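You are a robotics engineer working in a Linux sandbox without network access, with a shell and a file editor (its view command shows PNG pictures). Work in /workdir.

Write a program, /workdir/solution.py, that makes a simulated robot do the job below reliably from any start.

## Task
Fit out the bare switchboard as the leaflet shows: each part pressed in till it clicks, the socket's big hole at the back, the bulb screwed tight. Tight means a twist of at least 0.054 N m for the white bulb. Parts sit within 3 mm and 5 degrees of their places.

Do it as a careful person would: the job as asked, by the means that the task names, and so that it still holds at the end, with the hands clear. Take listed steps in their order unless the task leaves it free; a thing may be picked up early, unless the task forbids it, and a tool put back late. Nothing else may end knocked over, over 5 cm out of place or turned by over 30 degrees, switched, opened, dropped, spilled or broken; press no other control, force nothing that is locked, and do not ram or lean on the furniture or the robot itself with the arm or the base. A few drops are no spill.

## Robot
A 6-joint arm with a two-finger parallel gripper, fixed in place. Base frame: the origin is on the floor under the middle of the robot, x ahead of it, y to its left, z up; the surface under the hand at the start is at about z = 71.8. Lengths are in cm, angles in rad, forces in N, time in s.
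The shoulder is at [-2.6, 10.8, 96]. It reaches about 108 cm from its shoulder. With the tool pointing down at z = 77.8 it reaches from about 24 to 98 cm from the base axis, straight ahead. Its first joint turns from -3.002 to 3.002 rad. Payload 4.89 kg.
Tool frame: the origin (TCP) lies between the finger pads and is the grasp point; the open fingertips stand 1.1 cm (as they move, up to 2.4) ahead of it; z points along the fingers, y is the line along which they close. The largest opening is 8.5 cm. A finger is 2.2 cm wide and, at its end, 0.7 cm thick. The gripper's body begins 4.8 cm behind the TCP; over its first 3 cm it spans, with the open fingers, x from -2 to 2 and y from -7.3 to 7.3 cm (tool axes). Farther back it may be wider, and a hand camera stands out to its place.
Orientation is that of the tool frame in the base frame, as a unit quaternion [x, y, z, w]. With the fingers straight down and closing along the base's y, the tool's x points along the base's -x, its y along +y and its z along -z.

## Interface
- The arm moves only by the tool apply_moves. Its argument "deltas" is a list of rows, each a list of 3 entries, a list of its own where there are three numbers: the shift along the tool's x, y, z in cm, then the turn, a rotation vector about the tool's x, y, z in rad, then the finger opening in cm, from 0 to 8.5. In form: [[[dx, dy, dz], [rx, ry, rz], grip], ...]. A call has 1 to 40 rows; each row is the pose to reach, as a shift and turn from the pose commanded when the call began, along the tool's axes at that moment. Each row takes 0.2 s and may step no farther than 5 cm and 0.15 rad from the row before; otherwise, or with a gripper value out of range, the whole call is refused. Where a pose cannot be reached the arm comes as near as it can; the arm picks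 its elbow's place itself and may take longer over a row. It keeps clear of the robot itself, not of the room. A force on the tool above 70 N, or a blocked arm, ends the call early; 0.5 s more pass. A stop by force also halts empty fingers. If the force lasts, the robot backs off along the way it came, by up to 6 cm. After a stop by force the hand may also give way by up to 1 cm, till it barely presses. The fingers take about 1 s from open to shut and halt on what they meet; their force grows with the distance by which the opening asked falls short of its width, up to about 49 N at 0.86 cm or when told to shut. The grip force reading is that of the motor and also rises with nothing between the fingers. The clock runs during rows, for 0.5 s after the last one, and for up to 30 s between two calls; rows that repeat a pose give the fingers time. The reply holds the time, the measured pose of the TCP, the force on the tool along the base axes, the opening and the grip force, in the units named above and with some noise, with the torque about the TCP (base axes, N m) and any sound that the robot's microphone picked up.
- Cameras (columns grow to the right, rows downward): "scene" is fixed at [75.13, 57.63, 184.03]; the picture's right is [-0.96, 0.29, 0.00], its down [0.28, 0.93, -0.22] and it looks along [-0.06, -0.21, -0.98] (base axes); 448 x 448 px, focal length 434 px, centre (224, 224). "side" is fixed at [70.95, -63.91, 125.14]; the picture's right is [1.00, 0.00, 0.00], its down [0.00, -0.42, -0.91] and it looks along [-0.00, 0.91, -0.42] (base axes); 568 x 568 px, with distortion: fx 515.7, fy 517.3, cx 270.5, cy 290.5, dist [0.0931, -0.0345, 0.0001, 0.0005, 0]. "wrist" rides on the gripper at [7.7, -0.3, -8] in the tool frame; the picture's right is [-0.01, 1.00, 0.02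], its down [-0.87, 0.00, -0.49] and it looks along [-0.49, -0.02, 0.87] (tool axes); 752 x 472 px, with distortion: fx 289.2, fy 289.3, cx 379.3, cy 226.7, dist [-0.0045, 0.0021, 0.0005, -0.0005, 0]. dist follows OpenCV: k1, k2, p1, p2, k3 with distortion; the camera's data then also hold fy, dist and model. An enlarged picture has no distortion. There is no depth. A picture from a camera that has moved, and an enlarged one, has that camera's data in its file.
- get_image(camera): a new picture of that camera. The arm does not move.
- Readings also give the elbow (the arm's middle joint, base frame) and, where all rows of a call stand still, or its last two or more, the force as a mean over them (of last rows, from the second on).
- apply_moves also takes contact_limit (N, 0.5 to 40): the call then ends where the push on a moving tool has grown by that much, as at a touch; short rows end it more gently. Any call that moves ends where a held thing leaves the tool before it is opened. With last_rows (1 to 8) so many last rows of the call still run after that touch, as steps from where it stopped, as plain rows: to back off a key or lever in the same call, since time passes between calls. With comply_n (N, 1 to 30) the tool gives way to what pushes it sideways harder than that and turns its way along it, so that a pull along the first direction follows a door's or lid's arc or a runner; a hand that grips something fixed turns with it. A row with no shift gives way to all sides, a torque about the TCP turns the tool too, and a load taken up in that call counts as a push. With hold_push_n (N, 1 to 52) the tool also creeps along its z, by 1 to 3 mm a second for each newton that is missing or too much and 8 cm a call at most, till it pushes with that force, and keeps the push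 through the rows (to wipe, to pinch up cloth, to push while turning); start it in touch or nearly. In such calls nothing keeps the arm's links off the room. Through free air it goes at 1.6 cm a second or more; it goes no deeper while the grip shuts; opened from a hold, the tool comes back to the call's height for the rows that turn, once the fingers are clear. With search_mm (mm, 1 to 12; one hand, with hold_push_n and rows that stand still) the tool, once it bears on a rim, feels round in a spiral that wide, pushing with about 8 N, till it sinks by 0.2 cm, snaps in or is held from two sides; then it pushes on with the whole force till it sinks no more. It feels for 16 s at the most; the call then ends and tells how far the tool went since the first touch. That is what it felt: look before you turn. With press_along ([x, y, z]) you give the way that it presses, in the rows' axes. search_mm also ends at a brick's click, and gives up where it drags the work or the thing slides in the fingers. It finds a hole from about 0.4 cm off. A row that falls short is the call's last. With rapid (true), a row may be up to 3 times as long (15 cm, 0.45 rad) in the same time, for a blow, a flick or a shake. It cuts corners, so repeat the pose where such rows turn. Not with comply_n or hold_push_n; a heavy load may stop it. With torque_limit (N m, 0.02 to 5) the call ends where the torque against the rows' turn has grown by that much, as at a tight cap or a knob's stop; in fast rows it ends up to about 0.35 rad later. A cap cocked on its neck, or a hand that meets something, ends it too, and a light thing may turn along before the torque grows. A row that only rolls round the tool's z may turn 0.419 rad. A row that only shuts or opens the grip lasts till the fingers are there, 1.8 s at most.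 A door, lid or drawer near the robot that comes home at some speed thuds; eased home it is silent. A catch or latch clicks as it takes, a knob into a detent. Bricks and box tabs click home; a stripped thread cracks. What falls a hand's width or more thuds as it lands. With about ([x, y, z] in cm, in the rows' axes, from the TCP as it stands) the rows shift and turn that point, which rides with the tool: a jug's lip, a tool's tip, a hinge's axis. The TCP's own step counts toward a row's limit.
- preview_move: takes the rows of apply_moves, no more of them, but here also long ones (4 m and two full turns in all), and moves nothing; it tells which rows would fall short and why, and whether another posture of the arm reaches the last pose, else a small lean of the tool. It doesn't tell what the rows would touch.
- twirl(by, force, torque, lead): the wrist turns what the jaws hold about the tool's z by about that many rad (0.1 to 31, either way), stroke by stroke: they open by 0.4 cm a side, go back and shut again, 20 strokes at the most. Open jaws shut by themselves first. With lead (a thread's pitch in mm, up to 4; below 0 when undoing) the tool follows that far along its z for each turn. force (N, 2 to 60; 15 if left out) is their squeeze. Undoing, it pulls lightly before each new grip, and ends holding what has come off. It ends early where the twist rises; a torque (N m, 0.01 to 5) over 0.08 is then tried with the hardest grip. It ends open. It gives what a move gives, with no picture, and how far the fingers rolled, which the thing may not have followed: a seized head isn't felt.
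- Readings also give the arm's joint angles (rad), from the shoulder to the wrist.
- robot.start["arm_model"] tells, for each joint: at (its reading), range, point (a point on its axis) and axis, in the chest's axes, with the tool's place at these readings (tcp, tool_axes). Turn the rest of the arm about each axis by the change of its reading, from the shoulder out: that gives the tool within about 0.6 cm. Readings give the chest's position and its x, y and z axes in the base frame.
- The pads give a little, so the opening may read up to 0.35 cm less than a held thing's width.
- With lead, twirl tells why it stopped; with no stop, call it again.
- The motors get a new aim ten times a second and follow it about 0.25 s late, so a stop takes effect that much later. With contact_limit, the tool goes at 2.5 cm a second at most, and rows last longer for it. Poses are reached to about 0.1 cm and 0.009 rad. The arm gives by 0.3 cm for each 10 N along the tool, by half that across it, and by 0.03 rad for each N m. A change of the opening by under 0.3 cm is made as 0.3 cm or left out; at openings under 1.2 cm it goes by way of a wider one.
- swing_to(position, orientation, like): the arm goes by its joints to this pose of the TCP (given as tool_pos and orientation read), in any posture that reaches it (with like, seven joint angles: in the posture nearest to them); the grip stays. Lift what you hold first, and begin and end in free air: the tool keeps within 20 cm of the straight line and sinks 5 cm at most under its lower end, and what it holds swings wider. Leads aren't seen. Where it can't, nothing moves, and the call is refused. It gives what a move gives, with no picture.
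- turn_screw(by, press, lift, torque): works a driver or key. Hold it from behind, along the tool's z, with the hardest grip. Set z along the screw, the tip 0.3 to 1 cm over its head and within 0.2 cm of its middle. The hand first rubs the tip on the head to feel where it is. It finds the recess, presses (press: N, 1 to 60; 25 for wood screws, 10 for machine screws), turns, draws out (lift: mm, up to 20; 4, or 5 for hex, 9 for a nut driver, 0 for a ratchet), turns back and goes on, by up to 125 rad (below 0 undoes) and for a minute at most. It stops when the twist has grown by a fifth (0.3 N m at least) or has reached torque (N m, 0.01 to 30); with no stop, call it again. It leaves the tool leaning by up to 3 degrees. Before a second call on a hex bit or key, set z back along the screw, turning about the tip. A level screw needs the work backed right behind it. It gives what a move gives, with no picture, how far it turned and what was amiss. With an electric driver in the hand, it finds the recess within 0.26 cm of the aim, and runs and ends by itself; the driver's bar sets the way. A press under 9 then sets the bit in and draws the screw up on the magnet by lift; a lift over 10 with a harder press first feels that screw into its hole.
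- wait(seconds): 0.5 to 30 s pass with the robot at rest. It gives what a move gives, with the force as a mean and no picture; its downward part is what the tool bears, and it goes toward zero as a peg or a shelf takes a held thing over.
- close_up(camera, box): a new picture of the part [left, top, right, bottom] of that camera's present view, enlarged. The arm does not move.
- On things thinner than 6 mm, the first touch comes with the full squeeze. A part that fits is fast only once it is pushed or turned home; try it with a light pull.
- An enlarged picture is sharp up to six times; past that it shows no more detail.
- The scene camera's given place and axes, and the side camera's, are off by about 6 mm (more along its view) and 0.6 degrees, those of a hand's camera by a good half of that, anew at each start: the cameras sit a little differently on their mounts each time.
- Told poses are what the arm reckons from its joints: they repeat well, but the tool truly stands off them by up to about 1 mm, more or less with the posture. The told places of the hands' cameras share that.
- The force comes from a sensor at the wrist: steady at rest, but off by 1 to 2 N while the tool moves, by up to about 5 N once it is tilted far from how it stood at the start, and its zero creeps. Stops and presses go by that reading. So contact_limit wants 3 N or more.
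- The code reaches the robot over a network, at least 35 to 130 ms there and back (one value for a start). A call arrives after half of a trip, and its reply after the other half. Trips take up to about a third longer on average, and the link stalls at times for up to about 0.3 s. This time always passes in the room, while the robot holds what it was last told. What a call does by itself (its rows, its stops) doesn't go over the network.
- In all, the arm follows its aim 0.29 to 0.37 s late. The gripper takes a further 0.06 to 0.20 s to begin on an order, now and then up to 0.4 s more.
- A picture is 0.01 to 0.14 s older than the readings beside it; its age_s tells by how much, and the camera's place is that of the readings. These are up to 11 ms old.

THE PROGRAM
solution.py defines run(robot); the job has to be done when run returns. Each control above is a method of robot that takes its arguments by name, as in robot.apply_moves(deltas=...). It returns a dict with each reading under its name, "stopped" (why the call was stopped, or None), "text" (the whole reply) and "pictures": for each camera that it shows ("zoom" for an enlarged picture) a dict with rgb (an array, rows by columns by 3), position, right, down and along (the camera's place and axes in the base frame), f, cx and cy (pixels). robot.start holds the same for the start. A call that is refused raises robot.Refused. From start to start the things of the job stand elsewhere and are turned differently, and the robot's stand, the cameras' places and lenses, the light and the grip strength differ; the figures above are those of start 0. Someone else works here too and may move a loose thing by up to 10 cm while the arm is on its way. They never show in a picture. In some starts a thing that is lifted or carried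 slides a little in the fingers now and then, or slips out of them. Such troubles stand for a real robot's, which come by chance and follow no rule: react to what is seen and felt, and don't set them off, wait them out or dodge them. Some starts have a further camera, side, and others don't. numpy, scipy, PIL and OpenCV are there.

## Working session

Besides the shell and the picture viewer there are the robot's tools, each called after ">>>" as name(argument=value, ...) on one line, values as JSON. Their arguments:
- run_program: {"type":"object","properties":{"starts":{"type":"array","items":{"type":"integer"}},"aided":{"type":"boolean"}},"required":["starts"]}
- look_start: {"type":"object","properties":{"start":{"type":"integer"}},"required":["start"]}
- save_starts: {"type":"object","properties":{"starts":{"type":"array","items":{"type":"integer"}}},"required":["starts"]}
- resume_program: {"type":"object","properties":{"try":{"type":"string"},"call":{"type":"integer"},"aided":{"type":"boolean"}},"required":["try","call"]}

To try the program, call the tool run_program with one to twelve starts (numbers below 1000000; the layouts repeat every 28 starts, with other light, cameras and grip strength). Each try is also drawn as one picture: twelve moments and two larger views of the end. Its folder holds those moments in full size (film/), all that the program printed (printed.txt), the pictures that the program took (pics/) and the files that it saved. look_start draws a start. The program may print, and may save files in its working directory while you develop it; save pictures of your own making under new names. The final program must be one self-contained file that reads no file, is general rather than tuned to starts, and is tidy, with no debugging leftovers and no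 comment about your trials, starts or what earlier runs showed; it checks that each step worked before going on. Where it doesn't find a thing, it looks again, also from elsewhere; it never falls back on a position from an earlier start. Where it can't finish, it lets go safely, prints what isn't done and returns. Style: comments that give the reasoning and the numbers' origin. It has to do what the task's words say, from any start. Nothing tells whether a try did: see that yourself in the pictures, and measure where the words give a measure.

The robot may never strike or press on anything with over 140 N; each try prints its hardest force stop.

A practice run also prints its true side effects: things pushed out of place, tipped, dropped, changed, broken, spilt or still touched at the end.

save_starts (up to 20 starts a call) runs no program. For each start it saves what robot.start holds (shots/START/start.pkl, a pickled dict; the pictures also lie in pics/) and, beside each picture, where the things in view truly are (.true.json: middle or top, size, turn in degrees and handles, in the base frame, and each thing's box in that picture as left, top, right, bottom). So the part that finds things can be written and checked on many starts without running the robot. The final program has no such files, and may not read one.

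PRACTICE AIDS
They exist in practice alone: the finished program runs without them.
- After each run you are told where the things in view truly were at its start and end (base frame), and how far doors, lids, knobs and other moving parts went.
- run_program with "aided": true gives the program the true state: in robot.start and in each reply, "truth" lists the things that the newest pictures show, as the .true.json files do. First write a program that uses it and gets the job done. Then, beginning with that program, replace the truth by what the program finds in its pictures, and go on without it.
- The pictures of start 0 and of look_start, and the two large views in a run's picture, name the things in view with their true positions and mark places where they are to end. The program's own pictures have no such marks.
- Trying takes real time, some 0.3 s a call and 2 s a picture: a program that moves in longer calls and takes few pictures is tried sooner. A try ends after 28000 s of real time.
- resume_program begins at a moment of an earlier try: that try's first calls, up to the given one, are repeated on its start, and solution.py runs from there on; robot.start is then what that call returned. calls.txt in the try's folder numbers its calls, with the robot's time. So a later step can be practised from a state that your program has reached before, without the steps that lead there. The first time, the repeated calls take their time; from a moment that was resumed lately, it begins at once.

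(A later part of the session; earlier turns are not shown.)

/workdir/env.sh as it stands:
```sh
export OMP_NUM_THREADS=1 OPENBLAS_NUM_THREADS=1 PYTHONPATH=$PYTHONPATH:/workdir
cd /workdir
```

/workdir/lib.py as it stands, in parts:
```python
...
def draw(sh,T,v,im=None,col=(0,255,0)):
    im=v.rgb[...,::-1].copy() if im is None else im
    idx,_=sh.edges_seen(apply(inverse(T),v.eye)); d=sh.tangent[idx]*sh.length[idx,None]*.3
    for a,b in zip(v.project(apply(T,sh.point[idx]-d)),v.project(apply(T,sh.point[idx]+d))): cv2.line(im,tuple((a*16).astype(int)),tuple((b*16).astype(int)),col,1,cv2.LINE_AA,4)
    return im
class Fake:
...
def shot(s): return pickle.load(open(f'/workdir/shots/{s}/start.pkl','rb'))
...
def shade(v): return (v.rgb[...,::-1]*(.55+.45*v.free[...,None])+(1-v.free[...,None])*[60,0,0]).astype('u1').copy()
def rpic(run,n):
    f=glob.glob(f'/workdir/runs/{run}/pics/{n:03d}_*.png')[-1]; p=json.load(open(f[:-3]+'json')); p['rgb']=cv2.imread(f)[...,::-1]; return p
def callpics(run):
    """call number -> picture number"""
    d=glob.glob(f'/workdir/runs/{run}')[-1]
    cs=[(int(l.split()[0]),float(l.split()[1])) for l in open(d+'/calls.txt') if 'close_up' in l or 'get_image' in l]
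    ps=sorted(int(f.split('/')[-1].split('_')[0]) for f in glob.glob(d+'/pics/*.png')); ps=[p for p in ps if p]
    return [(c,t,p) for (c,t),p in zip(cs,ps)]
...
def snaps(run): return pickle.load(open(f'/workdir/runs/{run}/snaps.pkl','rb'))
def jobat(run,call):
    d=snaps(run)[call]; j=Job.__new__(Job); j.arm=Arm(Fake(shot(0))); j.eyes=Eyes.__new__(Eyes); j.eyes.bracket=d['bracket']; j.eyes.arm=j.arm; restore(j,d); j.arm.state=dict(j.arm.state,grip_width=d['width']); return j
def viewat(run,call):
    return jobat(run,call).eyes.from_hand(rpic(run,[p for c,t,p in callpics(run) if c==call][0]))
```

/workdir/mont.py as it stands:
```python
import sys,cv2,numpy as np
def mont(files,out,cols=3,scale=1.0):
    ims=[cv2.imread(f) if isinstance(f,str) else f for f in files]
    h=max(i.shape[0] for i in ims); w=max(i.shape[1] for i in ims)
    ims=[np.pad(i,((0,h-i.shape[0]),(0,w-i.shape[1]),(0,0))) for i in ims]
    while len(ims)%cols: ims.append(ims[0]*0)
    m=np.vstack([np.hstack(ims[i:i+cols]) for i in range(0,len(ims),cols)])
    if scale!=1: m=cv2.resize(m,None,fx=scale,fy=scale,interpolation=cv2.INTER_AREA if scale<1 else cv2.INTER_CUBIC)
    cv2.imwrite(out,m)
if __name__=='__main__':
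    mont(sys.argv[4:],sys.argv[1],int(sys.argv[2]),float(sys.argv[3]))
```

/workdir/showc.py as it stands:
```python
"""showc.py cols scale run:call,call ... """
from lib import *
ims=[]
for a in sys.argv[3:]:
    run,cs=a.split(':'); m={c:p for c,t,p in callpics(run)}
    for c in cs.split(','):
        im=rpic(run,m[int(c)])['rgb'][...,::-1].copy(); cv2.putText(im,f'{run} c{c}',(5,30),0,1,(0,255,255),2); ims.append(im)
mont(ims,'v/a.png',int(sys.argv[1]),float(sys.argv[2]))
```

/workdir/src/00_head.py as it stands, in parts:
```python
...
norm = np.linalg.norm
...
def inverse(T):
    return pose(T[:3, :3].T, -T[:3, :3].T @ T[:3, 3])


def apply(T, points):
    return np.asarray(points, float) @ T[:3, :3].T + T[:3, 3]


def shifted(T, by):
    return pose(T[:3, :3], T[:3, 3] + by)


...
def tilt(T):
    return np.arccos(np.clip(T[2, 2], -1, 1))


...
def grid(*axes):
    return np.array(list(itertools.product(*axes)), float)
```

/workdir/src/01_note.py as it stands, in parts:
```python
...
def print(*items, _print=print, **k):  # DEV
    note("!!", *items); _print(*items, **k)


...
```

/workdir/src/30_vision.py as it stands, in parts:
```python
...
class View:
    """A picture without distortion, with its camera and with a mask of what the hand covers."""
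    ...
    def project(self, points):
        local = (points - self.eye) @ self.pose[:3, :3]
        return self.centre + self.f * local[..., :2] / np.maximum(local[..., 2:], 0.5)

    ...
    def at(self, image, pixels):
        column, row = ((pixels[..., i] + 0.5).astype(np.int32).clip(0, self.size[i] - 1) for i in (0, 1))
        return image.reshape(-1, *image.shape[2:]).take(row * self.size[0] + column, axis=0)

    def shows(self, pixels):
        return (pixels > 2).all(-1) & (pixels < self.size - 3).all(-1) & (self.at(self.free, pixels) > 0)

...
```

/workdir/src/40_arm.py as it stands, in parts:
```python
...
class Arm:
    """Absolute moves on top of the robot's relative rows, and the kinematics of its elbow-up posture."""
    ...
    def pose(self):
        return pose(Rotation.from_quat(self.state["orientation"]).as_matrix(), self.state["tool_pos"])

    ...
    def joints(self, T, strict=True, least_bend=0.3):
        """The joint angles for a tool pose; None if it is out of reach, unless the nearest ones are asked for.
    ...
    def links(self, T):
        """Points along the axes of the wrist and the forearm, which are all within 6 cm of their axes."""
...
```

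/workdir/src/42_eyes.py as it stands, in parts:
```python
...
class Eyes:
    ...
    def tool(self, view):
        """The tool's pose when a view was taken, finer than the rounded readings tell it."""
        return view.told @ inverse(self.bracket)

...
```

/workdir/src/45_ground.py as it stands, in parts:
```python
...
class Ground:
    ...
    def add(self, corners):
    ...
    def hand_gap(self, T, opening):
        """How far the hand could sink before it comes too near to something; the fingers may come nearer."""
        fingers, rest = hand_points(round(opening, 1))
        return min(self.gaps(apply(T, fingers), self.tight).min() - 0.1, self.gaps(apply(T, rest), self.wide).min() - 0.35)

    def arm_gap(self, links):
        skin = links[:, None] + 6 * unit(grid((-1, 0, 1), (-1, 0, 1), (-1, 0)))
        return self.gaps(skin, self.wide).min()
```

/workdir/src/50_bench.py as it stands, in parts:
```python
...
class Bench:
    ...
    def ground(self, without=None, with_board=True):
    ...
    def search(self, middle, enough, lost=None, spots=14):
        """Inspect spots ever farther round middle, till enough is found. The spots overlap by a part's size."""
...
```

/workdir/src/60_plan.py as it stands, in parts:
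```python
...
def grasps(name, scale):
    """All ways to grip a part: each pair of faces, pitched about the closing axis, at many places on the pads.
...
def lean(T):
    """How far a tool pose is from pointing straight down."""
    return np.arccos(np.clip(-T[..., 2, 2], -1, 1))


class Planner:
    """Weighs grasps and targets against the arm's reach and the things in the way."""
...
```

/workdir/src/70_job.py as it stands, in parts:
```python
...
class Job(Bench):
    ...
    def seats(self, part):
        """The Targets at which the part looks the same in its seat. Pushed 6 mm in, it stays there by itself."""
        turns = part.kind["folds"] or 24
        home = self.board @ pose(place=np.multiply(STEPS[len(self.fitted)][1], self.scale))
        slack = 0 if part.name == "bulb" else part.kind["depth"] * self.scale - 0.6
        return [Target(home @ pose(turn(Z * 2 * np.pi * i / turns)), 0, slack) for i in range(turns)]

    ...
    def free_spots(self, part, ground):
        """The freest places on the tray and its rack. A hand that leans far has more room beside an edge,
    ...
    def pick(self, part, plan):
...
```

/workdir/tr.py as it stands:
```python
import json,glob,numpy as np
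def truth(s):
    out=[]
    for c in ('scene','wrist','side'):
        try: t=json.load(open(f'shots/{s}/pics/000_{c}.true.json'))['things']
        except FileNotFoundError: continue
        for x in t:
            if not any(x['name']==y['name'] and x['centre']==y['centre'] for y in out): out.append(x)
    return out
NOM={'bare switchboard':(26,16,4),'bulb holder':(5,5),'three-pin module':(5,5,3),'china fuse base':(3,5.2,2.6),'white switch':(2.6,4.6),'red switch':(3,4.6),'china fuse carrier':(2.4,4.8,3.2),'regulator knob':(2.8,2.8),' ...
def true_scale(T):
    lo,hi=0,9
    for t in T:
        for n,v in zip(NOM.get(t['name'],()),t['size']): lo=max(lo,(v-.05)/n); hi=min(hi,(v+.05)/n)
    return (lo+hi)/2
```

```bash
cd /workdir && ./lg 013_start26 "== fuse carrier" 75 90 | grep -v -E "stop:|board"; echo;  ./lg 013_start26 "== bulb" 85 90 | grep -v "no longer where"| awk 'NR<16||NR>42'
```

```text
321 == fuse carrier 488.7 64.55
325 seen [(fuse carrier, 0.79, 109)] 0
325 plan False 5.23 [42.77 66. ] 4.45 4.85
327 last look 0.93 [-0.06 0.09 0.01]
330 grip 4.45 4.44 59.8 [ 0.14 -0.48 0.4 ]
333 held 0.8 0.8 [-0.06 -0.02 -0.03] [-0. 0. 0.]
335 held 0.79 0.79 [-0.01 -0. -0.01] [-0. -0. 0.1]
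337 set down [ 0.01 -0. -0.13] 0.0 66.01
344 seen [(fuse carrier, 0.82, 0)] 0
344 plan True 0.15 [0. 0.] 1.3 2.5
346 last look 0.97 [-0.04 0. -0. ]
349 grip 1.3 1.27 63.6 [0.21 0.22 0.75]
352 held 0.85 0.85 [-0.02 -0.01 -0.01] [ 0. 0. -0.]
354 held 0.8 0.8 [0. 0.02 0. ] [-0. 0. 0.1]
358 touch 1.12 [-0.03 0.02] 0.03
359 light push 0.78
360 search 0.72 [-0.05 0.32] stopped in row 5: it sank and bears again, or is held from tw
364 held 0.76 0.76 [ 0. -0.01 0. ] [-0. 0. -0.]
368 touch 1.01 [0.02 0.01] 0.04
369 light push 0.8
370 search 0.68 [0.04 0.19] stopped in row 5: it sank and bears again, or is held from two
374 held 0.69 0.69 [0. 0. 0.] [-0. 0. 0.]
378 touch 0.94 [-0.03 0.01] 0.05
379 light push 0.78
380 search 0.71 [-0.21 -0.05] stopped in row 5: it sank and bears again, or is held from t
383 !! Trying again: the fuse carrier does not enter its seat.
388 held 0.78 0.78 [ 0.04 -0.01 0.01] [-0. -0. -0.]
390 held 0.83 0.83 [-0.01 0.02 -0. ] [-0. 0. 0.1]
394 touch 1.14 [-0.02 -0. ] 0.04
395 light push 0.87
396 search 0.69 [0.04 0.2 ] stopped in row 5: it sank and bears again, or is held from two
400 held 0.73 0.73 [ 0.01 -0.01 0. ] [-0. -0. -0.]
404 touch 0.94 [-0. -0.01] 0.03
405 light push 0.74
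406 search 0.6 [-0.28 -0.59] None
407 heard: snap 633.7
407 push 20 0.25 [ 3.51 -10.28 15.69] None
417 seated 0.84 [ 0.02 -0.03 0.06] [ 0. 0. -0.]
417 == knob 645.5 71.32
421 seen [(knob, 0.9, 0)] 0
421 plan True 0.26 [0. 0.] 2.58 3.78
423 last look 0.99 [0.01 0.01 0. ]
426 grip 2.58 2.56 63.3 [-0.19 -0.13 0.35]
429 held 0.98 0.98 [-0.02 -0.01 -0.01] [ 0. -0. 0.]
431 held 0.99 0.99 [-0. -0. -0.01] [0. 0. 0.]
435 touch 0.26 [-0. 0.02] 0.01
436 push 20 0.1 [-2.36 -1.52 15.11] None
437 push 30 0.07 [-4.63 -1.3 28.85] None
438 heard: snap 675.1
438 push 40 -0.33 [-5.24 -0.47 34.79] None
448 seated 0.95 [ 0.01 -0.01 -0.01] [ 0. -0. 0.]
448 == adaptor 685.6 73.02
452 seen [(adaptor, 0.95, 0)] 0
452 plan True 0.39 [0. 0.] 3.61 4.81
454 last look 0.96 [-0. 0.02 -0. ]
457 grip 3.61 3.6 63.7 [ 0.09 -0.85 0.26]

52 == bulb holder 98.2 33.41
56 seen [(red switch, 0.81, 0), (bulb holder, 0.87, 0)] 0
56 plan True 0.05 [0. 0.] 2.87 4.07
58 last look 0.96 [ 0.02 -0.02 0. ]
61 grip 2.87 2.83 63.5 [ 0.26 -0.28 1.6 ]
64 held 0.89 0.89 [-0. -0.02 -0.01] [-0. -0. -0.]
66 held 0.94 0.94 [ 0. -0. -0.01] [ 0. -0. 0.]
67 board 0.99 [-0.02 -0.02 -0. ]
70 stop: stopped in row 6: the force on the tool changed by as much as was asked
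70 touch 1.01 [0.05 0.04] 0.09
71 light push 0.9
72 push 20 0.42 [-3.49 -2.17 15.59] None
73 heard: snap 129.7
73 push 30 -0.01 [-4.89 -4.36 25.93] None
83 board 0.82 [-0.03 -0.01 -0.01]
140 board 0.98 [-0. 0.01 0.01]
143 stop: stopped in row 5: the force on the tool changed by as much as was asked
143 touch 1.19 [ 0.01 -0.01] 0.03
144 light push 0.75
145 heard: snap 239.0
145 push 20 0.02 [-3.16 -1.55 13.57] None
154 board 0.82 [-0.04 -0.02 0. ]
154 seated 0.9 [-0. -0.03 0.02] [0. 0. 0.]
154 == pilot lamp 249.1 44.45
158 seen [(red switch, 0.91, 0), (white switch, 0.88, 0), (knob, 0.93, 0), (pilot lamp, 0.
158 plan False 4.22 [144.15 54. ] 1.95 3.15
160 last look 0.97 [-0. -0.01 0. ]
163 grip 1.95 1.92 63.8 [ 0.29 -0.08 0.73]
166 held 0.97 0.97 [-0.01 -0.01 -0. ] [-0. -0. 0.]
168 held 0.98 0.98 [-0. -0. -0.] [-0. -0. 0.]
170 stop: stopped in row 8: the force on the tool changed by as much as was asked
170 set down [-0.02 0.01 0.04] 0.0 54.18
177 seen [(bulb, 0.88, 75), (adaptor, 0.98, 0), (pilot lamp, 0.95, 0)] 0
177 plan True 0.49 [0. 0.] 1.95 3.15
179 last look 0.93 [-0.02 -0.04 0. ]
182 grip 1.95 1.92 63.8 [-0.06 0.5 1.41]
185 held 0.93 0.93 [-0.04 -0.02 -0.02] [-0. 0. 0.]
187 held 0.96 0.96 [-0. -0. -0.] [-0. -0. 0.]
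188 board 0.99 [ 0.04 0. -0.01]
191 stop: stopped in row 5: the force on the tool changed by as much as was asked
191 touch 1.14 [-0.01 -0.01] 0.05
192 light push 0.62
193 push 20 0.39 [-5.44 -1.43 16.8 ] None
194 heard: snap 309.6
194 push 30 -0.01 [-6.77 -3.27 26.61] None
204 board 0.87 [-0.02 -0. 0. ]
204 seated 0.95 [-0. 0. 0.04] [-0. -0. -0.]
204 == white switch 322.1 50.31
208 seen [(white switch, 0.86, 0)] 0
208 plan True 1.07 [0. 0.] 2.41 3.61
210 last look 0.97 [ 0.04 -0. -0. ]
213 grip 2.41 2.4 63.6 [-0.12 0.04 1.19]
216 held 0.9 0.9 [-0.03 -0.01 -0.01] [-0. 0. 0.1]
218 held 0.83 0.83 [-0.01 -0. 0. ] [-0. 0. 0.1]
219 board 0.98 [-0.03 -0.05 0. ]
222 touch 0.2 [0.03 0.01] 0.05
223 push 20 0.18 [-1.61 -1.27 18.09] None
224 heard: snap 351.2
224 push 30 0.1 [-3.63 -2.49 28.13] None
```

```bash
cd /workdir && . ./env.sh; ./lg 013_start26 "== bulb [0-9]" 75 90 | grep -v "no longer where"| awk 'NR<13||NR>44' | head -24; ./lg 013_start7 "^377 plan" 14 90 | grep -E "plan|seen"; python3 - <<'E'
from lib import *
S=snaps('013_start7')
for c in (300,301,302,303,304,334,335,336,346,347): r=S[c]['reply']; print(c,S[c]['call'][0],r.get('time'),r.get('tool_pos'),r.get('grip_width'),r.get('grasp_force'),r.get('contact_force'))
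print([p[1][:3,3] for p in S[316]['loose'] if p[0]=='red switch'],S[316]['table'],S[316]['board'][:3,3])
S=snaps('013_start11'); print(S[4]['board'][:3,3])
E
```

```text
481 == bulb 740.1 76.52
485 seen [(bulb, 0.87, 75)] 0
485 plan True 2.95 [18.74 60. ] 4.12 5.32
487 last look 0.98 [ 0.03 -0.01 0. ]
490 grip 4.12 4.15 19.2 [ 0.26 -0.13 0.7 ]
493 held 0.92 0.92 [-0.04 -0.01 -0.02] [-0. 0.1 -0. ]
496 held 0.67 0.67 [-0.05 -0.01 -0.02] [-0. 0.1 -0. ]
497 board 0.06 [-0.03 0.04 0. ]
501 board 0.97 [ 0.04 0.02 -0.01]
502 held 0.81 0.81 [-0.02 -0. -0.01] [-0. 0. 0.]
504 held 0.52 0.93 [ 0. 0. -0.17] [0. 0.3 0. ]
505 board 0.04 [-0.03 0.03 0. ]
578 grip 4.12 4.08 18.2 [-0.48 -0.02 0.71]
581 held 0.92 0.92 [-0.03 -0.01 -0.02] [-0. 0.1 -0. ]
584 held 0.88 0.88 [-0. -0. -0.01] [-0. 0. 0.]
585 board 0.02 [-0. 0. 0.]
589 board 0.99 [ 0.01 -0. -0. ]
590 held 0.95 0.95 [ 0. -0. -0.01] [-0. 0. 0.]
592 held 0.92 0.92 [ 0. 0. -0.] [-0. 0. 0.]
593 board 0.02 [-0.01 0.02 0. ]
597 board 0.97 [-0.05 0.01 0.02]
598 held 0.95 0.95 [ 0. -0. -0.] [-0. 0. 0.]
600 held 0.92 0.92 [ 0. 0. -0.] [-0. 0. 0.]
601 board 0.0 [ 0.01 -0.02 -0. ]
300 close_up None None None None None
301 apply_moves 471.6 [80.97, 32.65, 83.08] 2.13 50.8 [0.5, 0.3, -0.5]
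302 apply_moves 472.7 [80.96, 32.65, 83.06] 2.13 50.8 [0.5, 0.2, -0.6]
303 apply_moves 474.3 [80.94, 32.67, 88.36] 2.13 50.8 [1.1, 0.2, -0.8]
304 apply_moves 476.0 [78.01, 41.39, 100.19] 0.0 37.7 [-0.2, 0.9, -0.2]
334 apply_moves 530.4 [80.81, 33.07, 78.88] 4.83 49.2 [-1.6, -0.1, 11.6]
335 apply_moves 531.8 [80.82, 33.07, 78.89] 4.83 49.7 [-0.5, -0.3, 6.2]
336 apply_moves 533.1 [80.81, 33.07, 78.9] 4.83 49.8 [1.2, 0.4, 0.5]
346 apply_moves 547.9 [81.02, 32.69, 79.9] 3.24 3.0 [-1.3, -0.3, 7.9]
347 apply_moves 549.0 [81.01, 32.68, 79.89] 3.51 0.1 [1.1, 0.2, -0.3]
[array([77.7 , 40.73, 77.69])] 72.34765794876975 [79.97 42.49 76.56]
[77.66 37.32 81.08]
```

```bash
cd /workdir && . ./env.sh; python3 showc.py 3 0.6 013_start26:496,497,355 013_start10:446,448 013_start23:379; python3 - <<'E'
from lib import *
S=snaps('013_start11'); print(S[3]['reply']['text'][:900]); print(np.array([r[0]+r[1] for r in S[3]['call'][1]['deltas']])[[0,1,-1]]); print(shot(11)['tool_pos'],shot(11)['joint angles'])
for s in range(40):
    d=shot(s); a=Arm(Fake(d)); q=a.joints(a.pose,strict=False); e=abs(q-d['joint angles']).max()
    if e>.03: print(s,d['tool_pos'],d['joint angles'],q)
E
grep -n -B12 -A3 "rightly in" runs/013_start26/log.txt | cut -c1-120;  grep "plan" runs/013_start7/log.txt | tail -13 | head -5
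```

```text
time: 4.2
tool_pos: [12.25, 38.94, 101.23]
orientation: [-0.001, 1.0, 0.025, 0.004]
contact_force: [-0.5, 0.2, -0.1]
ft_torque: [-0.04, -0.06, 0.0]
grip_width: 8.53
grasp_force: 0.1
joint angles: [1.054, -0.276, 0.0, 2.157, 1.93, 1.553, 1.052]
elbow: [-0.29, -9.7, 136.88]
out of reach, approached as far as the arm can: row 2 (row 2: the arm would meet the robot's body; short by 2.3 cm and 0.017 rad)
joints allow a turn about the tool's z of: [1.92, -4.014]
chest position: [0.01, -0.0, 96.0]
chest axes: [[1.0, 0.0, 0.0], [0.0, 1.0, 0.0], [0.0, 0.0, 1.0]]
[[ -3.37  -2.57  -0.41  -0.04  -0.    -0.  ]
 [ -6.74  -5.13  -0.82  -0.07  -0.02  -0.01]
 [-50.54 -38.5   -6.17  -0.02  -0.55  -0.08]]
[7.3, 42.67, 100.63] [1.222, -0.15, 0.0, 2.065, 1.915, 1.571, 1.22]
301-601     board 0.0 [ 0.01 -0.02 -0.  ]
302-601 !! Trying again: the switchboard is no longer where it was.
303-605     board 0.98 [ 0.04 -0.01  0.  ]
304-606     held 0.95 0.95 [ 0.  0. -0.] [-0.  0.  0.]
305-608     held 0.97 0.97 [ 0. -0. -0.] [-0.  0.  0.]
306-610     stop: stopped in row 8: the force on the tool changed by as much as was asked; the commanded pose now lies o
307-610     set down [-0.06  0.01  0.04] 76.08 16.12
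308-617     seen [('bulb', 0.88, 75)] 0
309-617     plan True 2.3 [15.71 60.  ] 4.12 5.32
310-619     last look 0.98 [ 0.01 -0.03  0.  ]
311-622     grip 4.12 4.08 16.6 [-0.41 -0.02  0.5 ]
312-624     stop: stopped in row 3: the held thing left the tool; the commanded pose is now the measured one
313:624 !! Trying again: the bulb is not, or no longer, rightly in the fingers.
314-625 !! The bulb has slipped out of the fingers.
315-628     board 0.98 [-0.  0.  0.]
316-628 !! Looking for the bulb.
377     plan False 1.17 [0.19 0.  ] 1.47 2.67
396     plan False 1.12 [1.53 0.  ] 1.47 2.67
415     plan False 1.13 [1.6 0. ] 1.47 2.67
434     plan False 1.15 [3.5 0. ] 1.47 2.67
453     plan False 1.11 [0. 0.] 1.47 2.67
```

View /workdir/v/a.png

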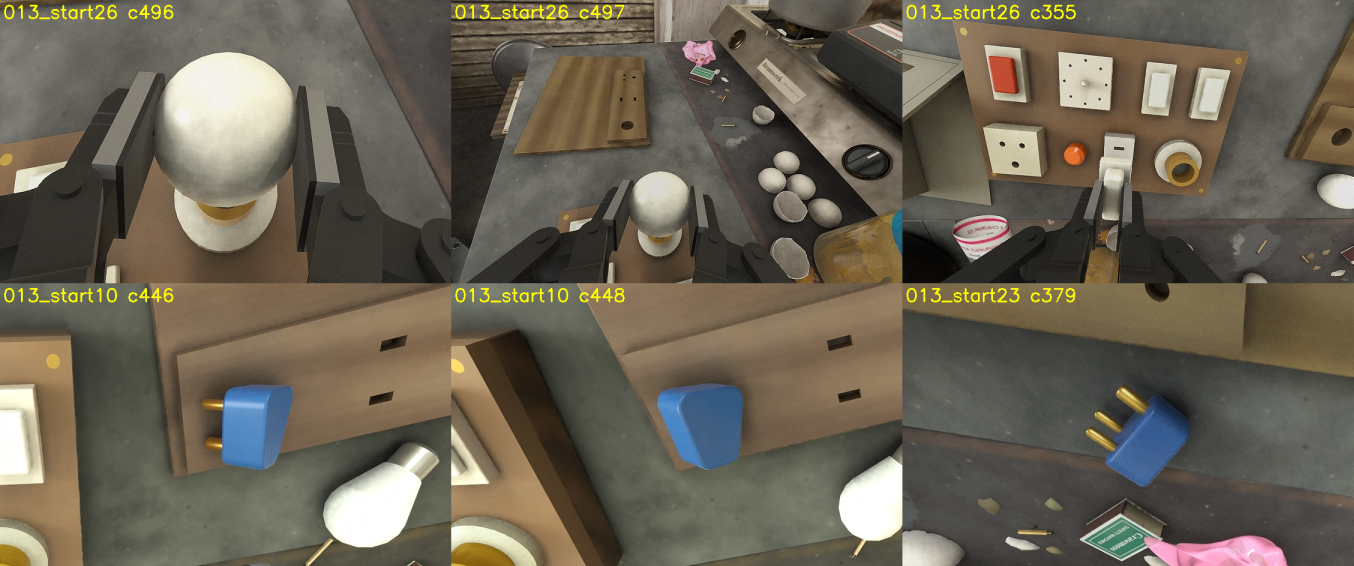

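```bash
cd /workdir && . ./env.sh; python3 - <<'E'
from lib import *
for run,c,name in (('013_start7',377,'fuse carrier'),('013_start10',429,'adaptor'),('013_start23',379,'adaptor'),('013_start23',387,'adaptor')):
    j=jobat(run,c+1); p=[p for p in j.loose if p.name==name][0]; g=j.ground(p); P=Planner(j.arm,g)
    print(run,'clutter',[apply(inverse(j.board),x).round() .tolist() for x in j.clutter if norm(x-j.board[:3,3])<16], [apply(inverse(j.tray),x).round() .tolist() for x in j.clutter if norm(x-j.tray[:3,3])<20])
    if tilt(p.pose)<.5:
      seen=set()
      for gr in sorted(grasps(name,j.scale),key=lambda g:g.cost):
        k=tuple(gr.pose[:3,1].round()),gr.width
        if lean(gr.pose)<.01 and k not in seen:
            seen.add(k); print('  ',gr.width,P.pick(p.pose@gr.pose,gr.width),j.arm.joints(p.pose@gr.pose,False)[[3,6]],[(round(g.hand_gap(t.pose@gr.pose,gr.width),1),round(g.arm_gap(j.arm.links(t.pose@gr.pose)),1),j.arm.joints(shifted(t.pose@gr.pose,4*Z),False)[[3,6]]) for t in j.seats(p)])
    else: print([(apply(inverse(j.tray),s),c) for s,c in j.free_spots(p,g)])
print([x for x in callpics('013_start26') if 615<x[0]<640])
E
python3 showc.py 3 0.6 013_start26:617,619,632,634,636,638
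```

```text
013_start7 clutter [[8.0, 3.0, 3.0], [2.0, -5.0, 3.0], [-2.0, 3.0, 3.0], [-5.0, -5.0, 3.0], [11.0, 9.0, -2.0], [-14.0, -3.0, -2.0]] [[18.0, 2.0, 2.0]]
   1.47266 (np.float64(0.1667128918450579), np.float64(2.6726600000000005)) [ 1.52 -1.44] [(np.float64(-2.4), np.float64(18.1), array([0.51, 3.  ])), (np.float64(-2.4), np.float64(18.1), array([ 0.51, -0.15]))]
   1.47266 (np.float64(0.23066089337473933), np.float64(2.6726600000000005)) [1.52 1.7 ] [(np.float64(-2.4), np.float64(18.1), array([ 0.51, -0.15])), (np.float64(-2.4), np.float64(18.1), array([0.51, 3.  ]))]
   5.04912 (inf, np.float64(6.2491200000000005)) [ 1.53 -3.01] [(np.float64(-3.4), np.float64(16.7), array([0.53, 1.43])), (np.float64(-3.4), np.float64(16.7), array([ 0.53, -1.72]))]
   5.04912 (np.float64(0.0012939848272135325), np.float64(6.2491200000000005)) [1.53 0.13] [(np.float64(-3.4), np.float64(16.7), array([ 0.53, -1.72])), (np.float64(-3.4), np.float64(16.7), array([0.53, 1.43]))]
   4.2076 (inf, np.float64(5.4076)) [ 1.52 -3.01] [(np.float64(-2.4), np.float64(17.9), array([0.52, 1.43])), (np.float64(-2.4), np.float64(17.9), array([ 0.52, -1.72]))]
   4.2076 (np.float64(0.0012946832786310558), np.float64(5.4076)) [1.52 0.13] [(np.float64(-2.4), np.float64(17.9), array([ 0.52, -1.72])), (np.float64(-2.4), np.float64(17.9), array([0.52, 1.43]))]
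013_start10 clutter [] [[-10.0, -17.0, 2.0]]
   3.78339 (inf, None) [0.94 3.06] [(np.float64(0.3), np.float64(20.9), array([0.55, 1.16]))]
   3.78339 (inf, None) [ 0.94 -0.08] [(np.float64(-10.0), np.float64(20.9), array([ 0.55, -1.98]))]
   3.531164 (inf, None) [ 0.94 -1.64] [(np.float64(-14.1), np.float64(21.0), array([0.65, 2.72]))]
   3.531164 (inf, None) [0.94 1.5 ] [(np.float64(-14.1), np.float64(21.0), array([ 0.65, -0.42]))]
013_start23 clutter [] []
[(array([14.22, -9.95,  0.86]), np.float64(0.0)), (array([-14.22,  -9.95,   0.86]), np.float64(0.05996680612196013)), (array([ 6.09, -9.95,  0.86]), np.float64(0.0764429530421424)), (array([ 1.02, -9.95,  0.86]), np.float64(0.07968200005220716)), (array([-4.06, -9.95,  0.86]), np.float64(0.09012486574678746)), (array([-9.14, -9.95,  0.86]), np.float64(0.10761606741722717))]
013_start23 clutter [] []
[(array([14.22, -9.95,  0.86]), np.float64(0.0)), (array([-14.22,  -9.95,   0.86]), np.float64(0.05996680612196013)), (array([ 6.09, -9.95,  0.86]), np.float64(0.0764429530421424)), (array([ 1.02, -9.95,  0.86]), np.float64(0.07968200005220716)), (array([-4.06, -9.95,  0.86]), np.float64(0.09012486574678746)), (array([-9.14, -9.95,  0.86]), np.float64(0.10761606741722717))]
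[(617, 925.4, 669), (619, 927.4, 671), (628, 940.8, 680), (630, 942.2, 682), (632, 944.6, 684), (634, 946.6, 686), (636, 950.3, 688), (638, 952.3, 690)]
```

View /workdir/v/a.png

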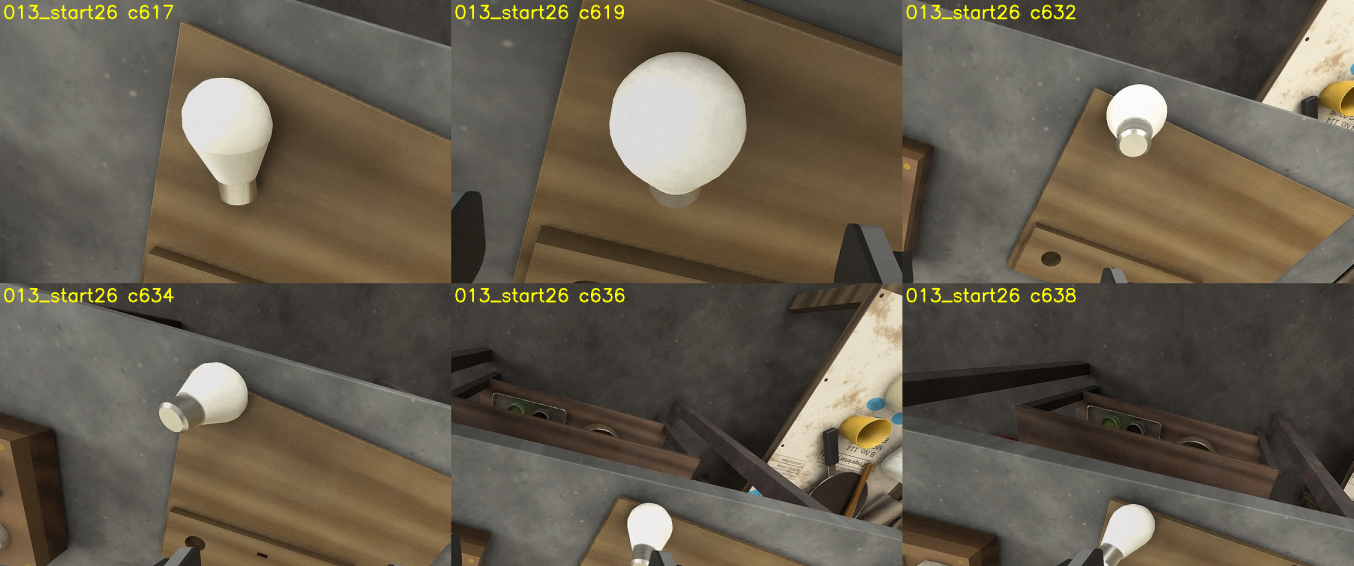

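```bash
cd /workdir && . ./env.sh; python3 - <<'E'
from lib import *
for run in ('013_start2','013_start10','013_start0'):
    S=snaps(run); d=S[100]; out=[]
    pts=apply(d['tray'],grid(np.arange(-14,14,.7),np.arange(-10,10,.7),[.85])*d['scale'])
    for c,t,p in callpics(run)[:150]:
        if c==2: continue
        v=View(rpic(run,p),d['mount']); px=v.project(pts); ok=v.shows(px)
        if ok.sum()>300:
            m=np.median(v.at(v.rgb,px[ok]),0); out.append((m[1],m[0]/m[1],m[2]/m[1]))
    out=np.array(out); print(run,len(out),np.percentile(out,(0,25,50,75,100),axis=0).T.round(2).tolist())
for f in sorted(glob.glob('runs/013*/log.txt')):
    for l in open(f):
        m=re.search(r'held (\S+) (\S+) \[(.*?)\] \[(.*?)\]',l)
        if m and (norm(np.array(m[3].split(),float))>.14 or float(m[1])<.6): print(f[5:-8],' '.join(l.split()))
E
```

```text
013_start2 41 [[87.0, 104.0, 111.0, 118.0, 125.0], [1.0, 1.04, 1.05, 1.06, 1.18], [0.66, 0.7, 0.71, 0.72, 0.76]]
013_start10 59 [[94.0, 107.0, 114.0, 119.5, 131.0], [1.15, 1.19, 1.2, 1.21, 1.34], [0.76, 0.77, 0.77, 0.78, 0.82]]
013_start0 65 [[86.0, 104.0, 114.0, 122.0, 139.0], [1.08, 1.28, 1.3, 1.32, 1.36], [0.67, 0.75, 0.76, 0.77, 0.82]]
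013_start10 218 held 0.53 0.72 [0.04 0.03 0.15] [0. 0.4 0.1]
013_start10 338 held 0.36 0.59 [0.66 0.01 0.68] [ -0. -17.4 0. ]
013_start26 306 held 0.49 0.82 [-0.03 -0.01 0.39] [-0. -0. 0.1]
013_start26 504 held 0.52 0.93 [ 0. 0. -0.17] [0. 0.3 0. ]
013_start4 84 held 0.4 0.87 [-0. 0. 0.4] [-0. 0.1 0. ]
013_start4 165 held 0.22 0.94 [ 0.09 -0. 0.29] [0. 0.4 0. ]
```

```bash
cd /workdir && . ./env.sh; grep -B6 -A32 "^338 " runs/013_start10/log.txt | grep -v -E "stop:|board" | sed 's/  */ /g' | cut -c1-80; python3 - <<'E'
from lib import *
ims=[]
for run,c in (('013_start10',336),('013_start10',338),('013_start7',300)):
    v=viewat(run,c); j=jobat(run,c+1); ims.append(draw(j.held.shape,j.eyes.tool(v)@j.held.pose,v,shade(v)))
mont(ims,'v/a.png',3,.65)
E
```

```text
326 seated 0.92 [0.01 0.02 0.06] [-0. -0. 0.]
326 == fuse carrier 496.3 66.57
330 seen [('knob', 0.89, 0), ('fuse carrier', 0.84, 111)] 0
330 plan False 3.96 [44.79 66. ] 4.66 5.86
332 last look 0.74 [-0.02 0.03 -0.01]
335 grip 4.66 4.68 48.9 [ 0.08 -0.23 0.14]
338 held 0.36 0.59 [0.66 0.01 0.68] [ -0. -17.4 0. ]
340 held 0.62 0.62 [-0.01 0. -0. ] [ 0. 0. -0.1]
342 set down [ 0.15 0.01 -0.12] 113.11 30.03
349 seen [('fuse carrier', 0.81, 110)] 0
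349 plan False 4.0 [43.91 66. ] 4.66 5.86
351 last look 0.64 [ 0. 0.01 -0.01]
354 grip 4.66 4.64 48.2 [-0.64 -0.24 0.21]
357 held 0.92 0.92 [0.03 0.02 0.02] [ 0. 0. -0.1]
360 held 0.85 0.85 [-0.01 0. 0. ] [ 0. 0. -0.1]
362 set down [ 0.01 -0.01 -0.01] 0.0 65.81
369 seen [('fuse carrier', 0.83, 0)] 0
369 plan True 0.1 [0. 0.] 1.36 2.56
371 last look 0.95 [ 0.02 -0.05 -0. ]
374 grip 1.36 1.36 50.0 [0.35 0.56 0.64]
377 held 0.87 0.87 [0.02 0.04 0.01] [-0. -0. 0.2]
379 held 0.85 0.85 [-0. 0. 0.] [-0. -0. 0.1]
383 touch 0.82 [-0.06 -0.01] 0.04
384 light push 0.73
385 search 0.51 [-0.02 0.01] stopped in row 5: it sank and bears again, or is he
386 heard: snap 594.9
386 push 20 0.07 [-3.57 -1.2 13.13] None
395 seated 0.79 [-0. -0.03 0.08] [0. 0. 0.]
395 == knob 604.8 74.8
399 seen [('knob', 0.91, 0)] 0
399 plan True 0.22 [0. 0.] 2.7 3.9
401 last look 0.99 [ 0.02 -0.01 0. ]
404 grip 2.7 2.73 49.5 [-0.32 0.15 0.48]Traceback (most recent call last):
  File "<stdin>", line 4, in <module>
  File "/workdir/lib.py", line 42, in viewat
    return jobat(run,call).eyes.from_hand(rpic(run,[p for c,t,p in callpics(run) if c==call][0]))
                                                   ~~~~~~~~~~~~~~~~~~~~~~~~~~~~~~~~~~~~~~~~~^^^
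IndexError: list index out of range
```

View /workdir/v/a.png

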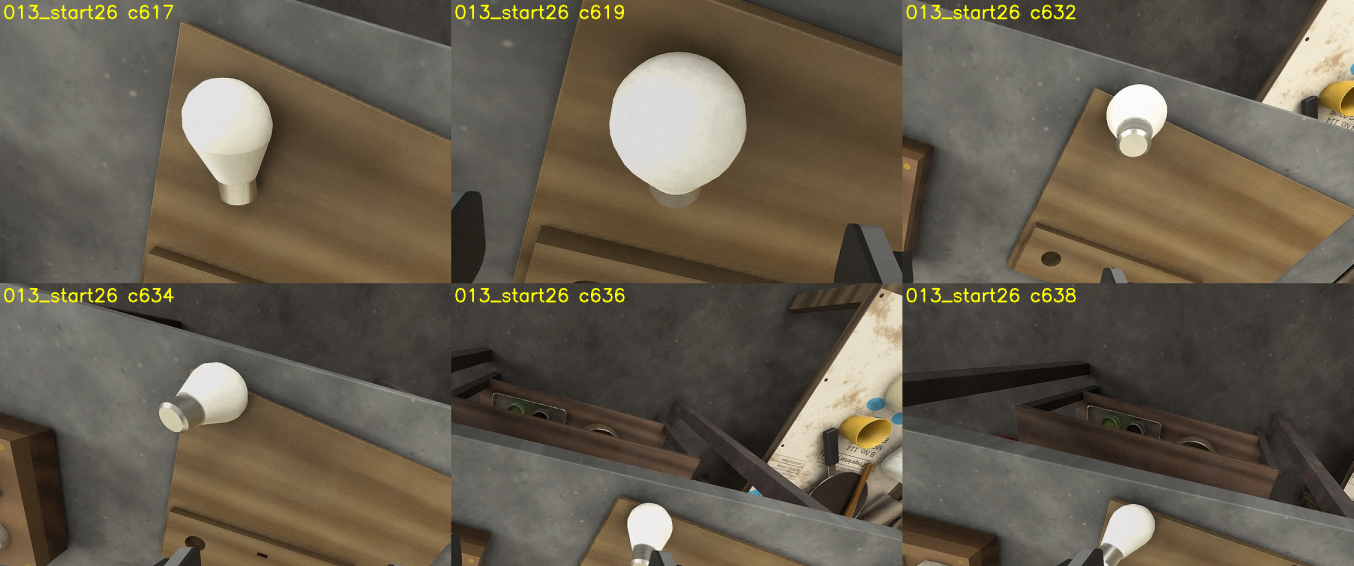

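```bash
cd /workdir && ls && wc -l src/* && cat build.sh ed.py env.sh lg
```

```text
__pycache__
build.sh
ed.py
env.sh
exp
lg
lib.py
mont.py
pics
resume.py
runs
shots
show.py
showc.py
solution.py
src
start0
tr.py
v
    85 src/00_head.py
    41 src/01_note.py
   111 src/10_shape.py
   154 src/20_parts.py
   199 src/30_vision.py
    98 src/32_find.py
   176 src/34_spot.py
   133 src/40_arm.py
    48 src/42_eyes.py
    53 src/45_ground.py
   326 src/50_bench.py
   131 src/60_plan.py
   470 src/70_job.py
    15 src/99_dev.py
  2040 total
#!/bin/sh
cd /workdir && cat src/*.py > solution.py && python3 -m py_compile solution.py && python3 -m pyflakes solution.py 2>/dev/null; wc solution.py
import glob
def sub(a,b,n=1):
    hits=[f for f in sorted(glob.glob('/workdir/src/*.py')) if a in open(f).read()]
    assert sum(open(f).read().count(a) for f in hits)==n,(a,hits)
    for f in hits:
        s=open(f).read().replace(a,b); open(f,'w').write(s)
def block(a,z,b):
    """replace from a up to (not including) z"""
    f,=[f for f in glob.glob('/workdir/src/*.py') if a in open(f).read()]; s=open(f).read(); assert s.count(a)==1; i=s.index(a); k=s.index(z,i+1) if z else len(s)
    open(f,'w').write(s[:i]+b+s[k:])
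export OMP_NUM_THREADS=1 OPENBLAS_NUM_THREADS=1 PYTHONPATH=$PYTHONPATH:/workdir
cd /workdir
#!/bin/sh
# lg run pattern n
grep -A$3 -m1 "$2" runs/$1/log.txt | sed 's/  */ /g; s/; the commanded.*//; s/np.float64//g; s/\x27//g' | cut -c1-${4:-130}
```

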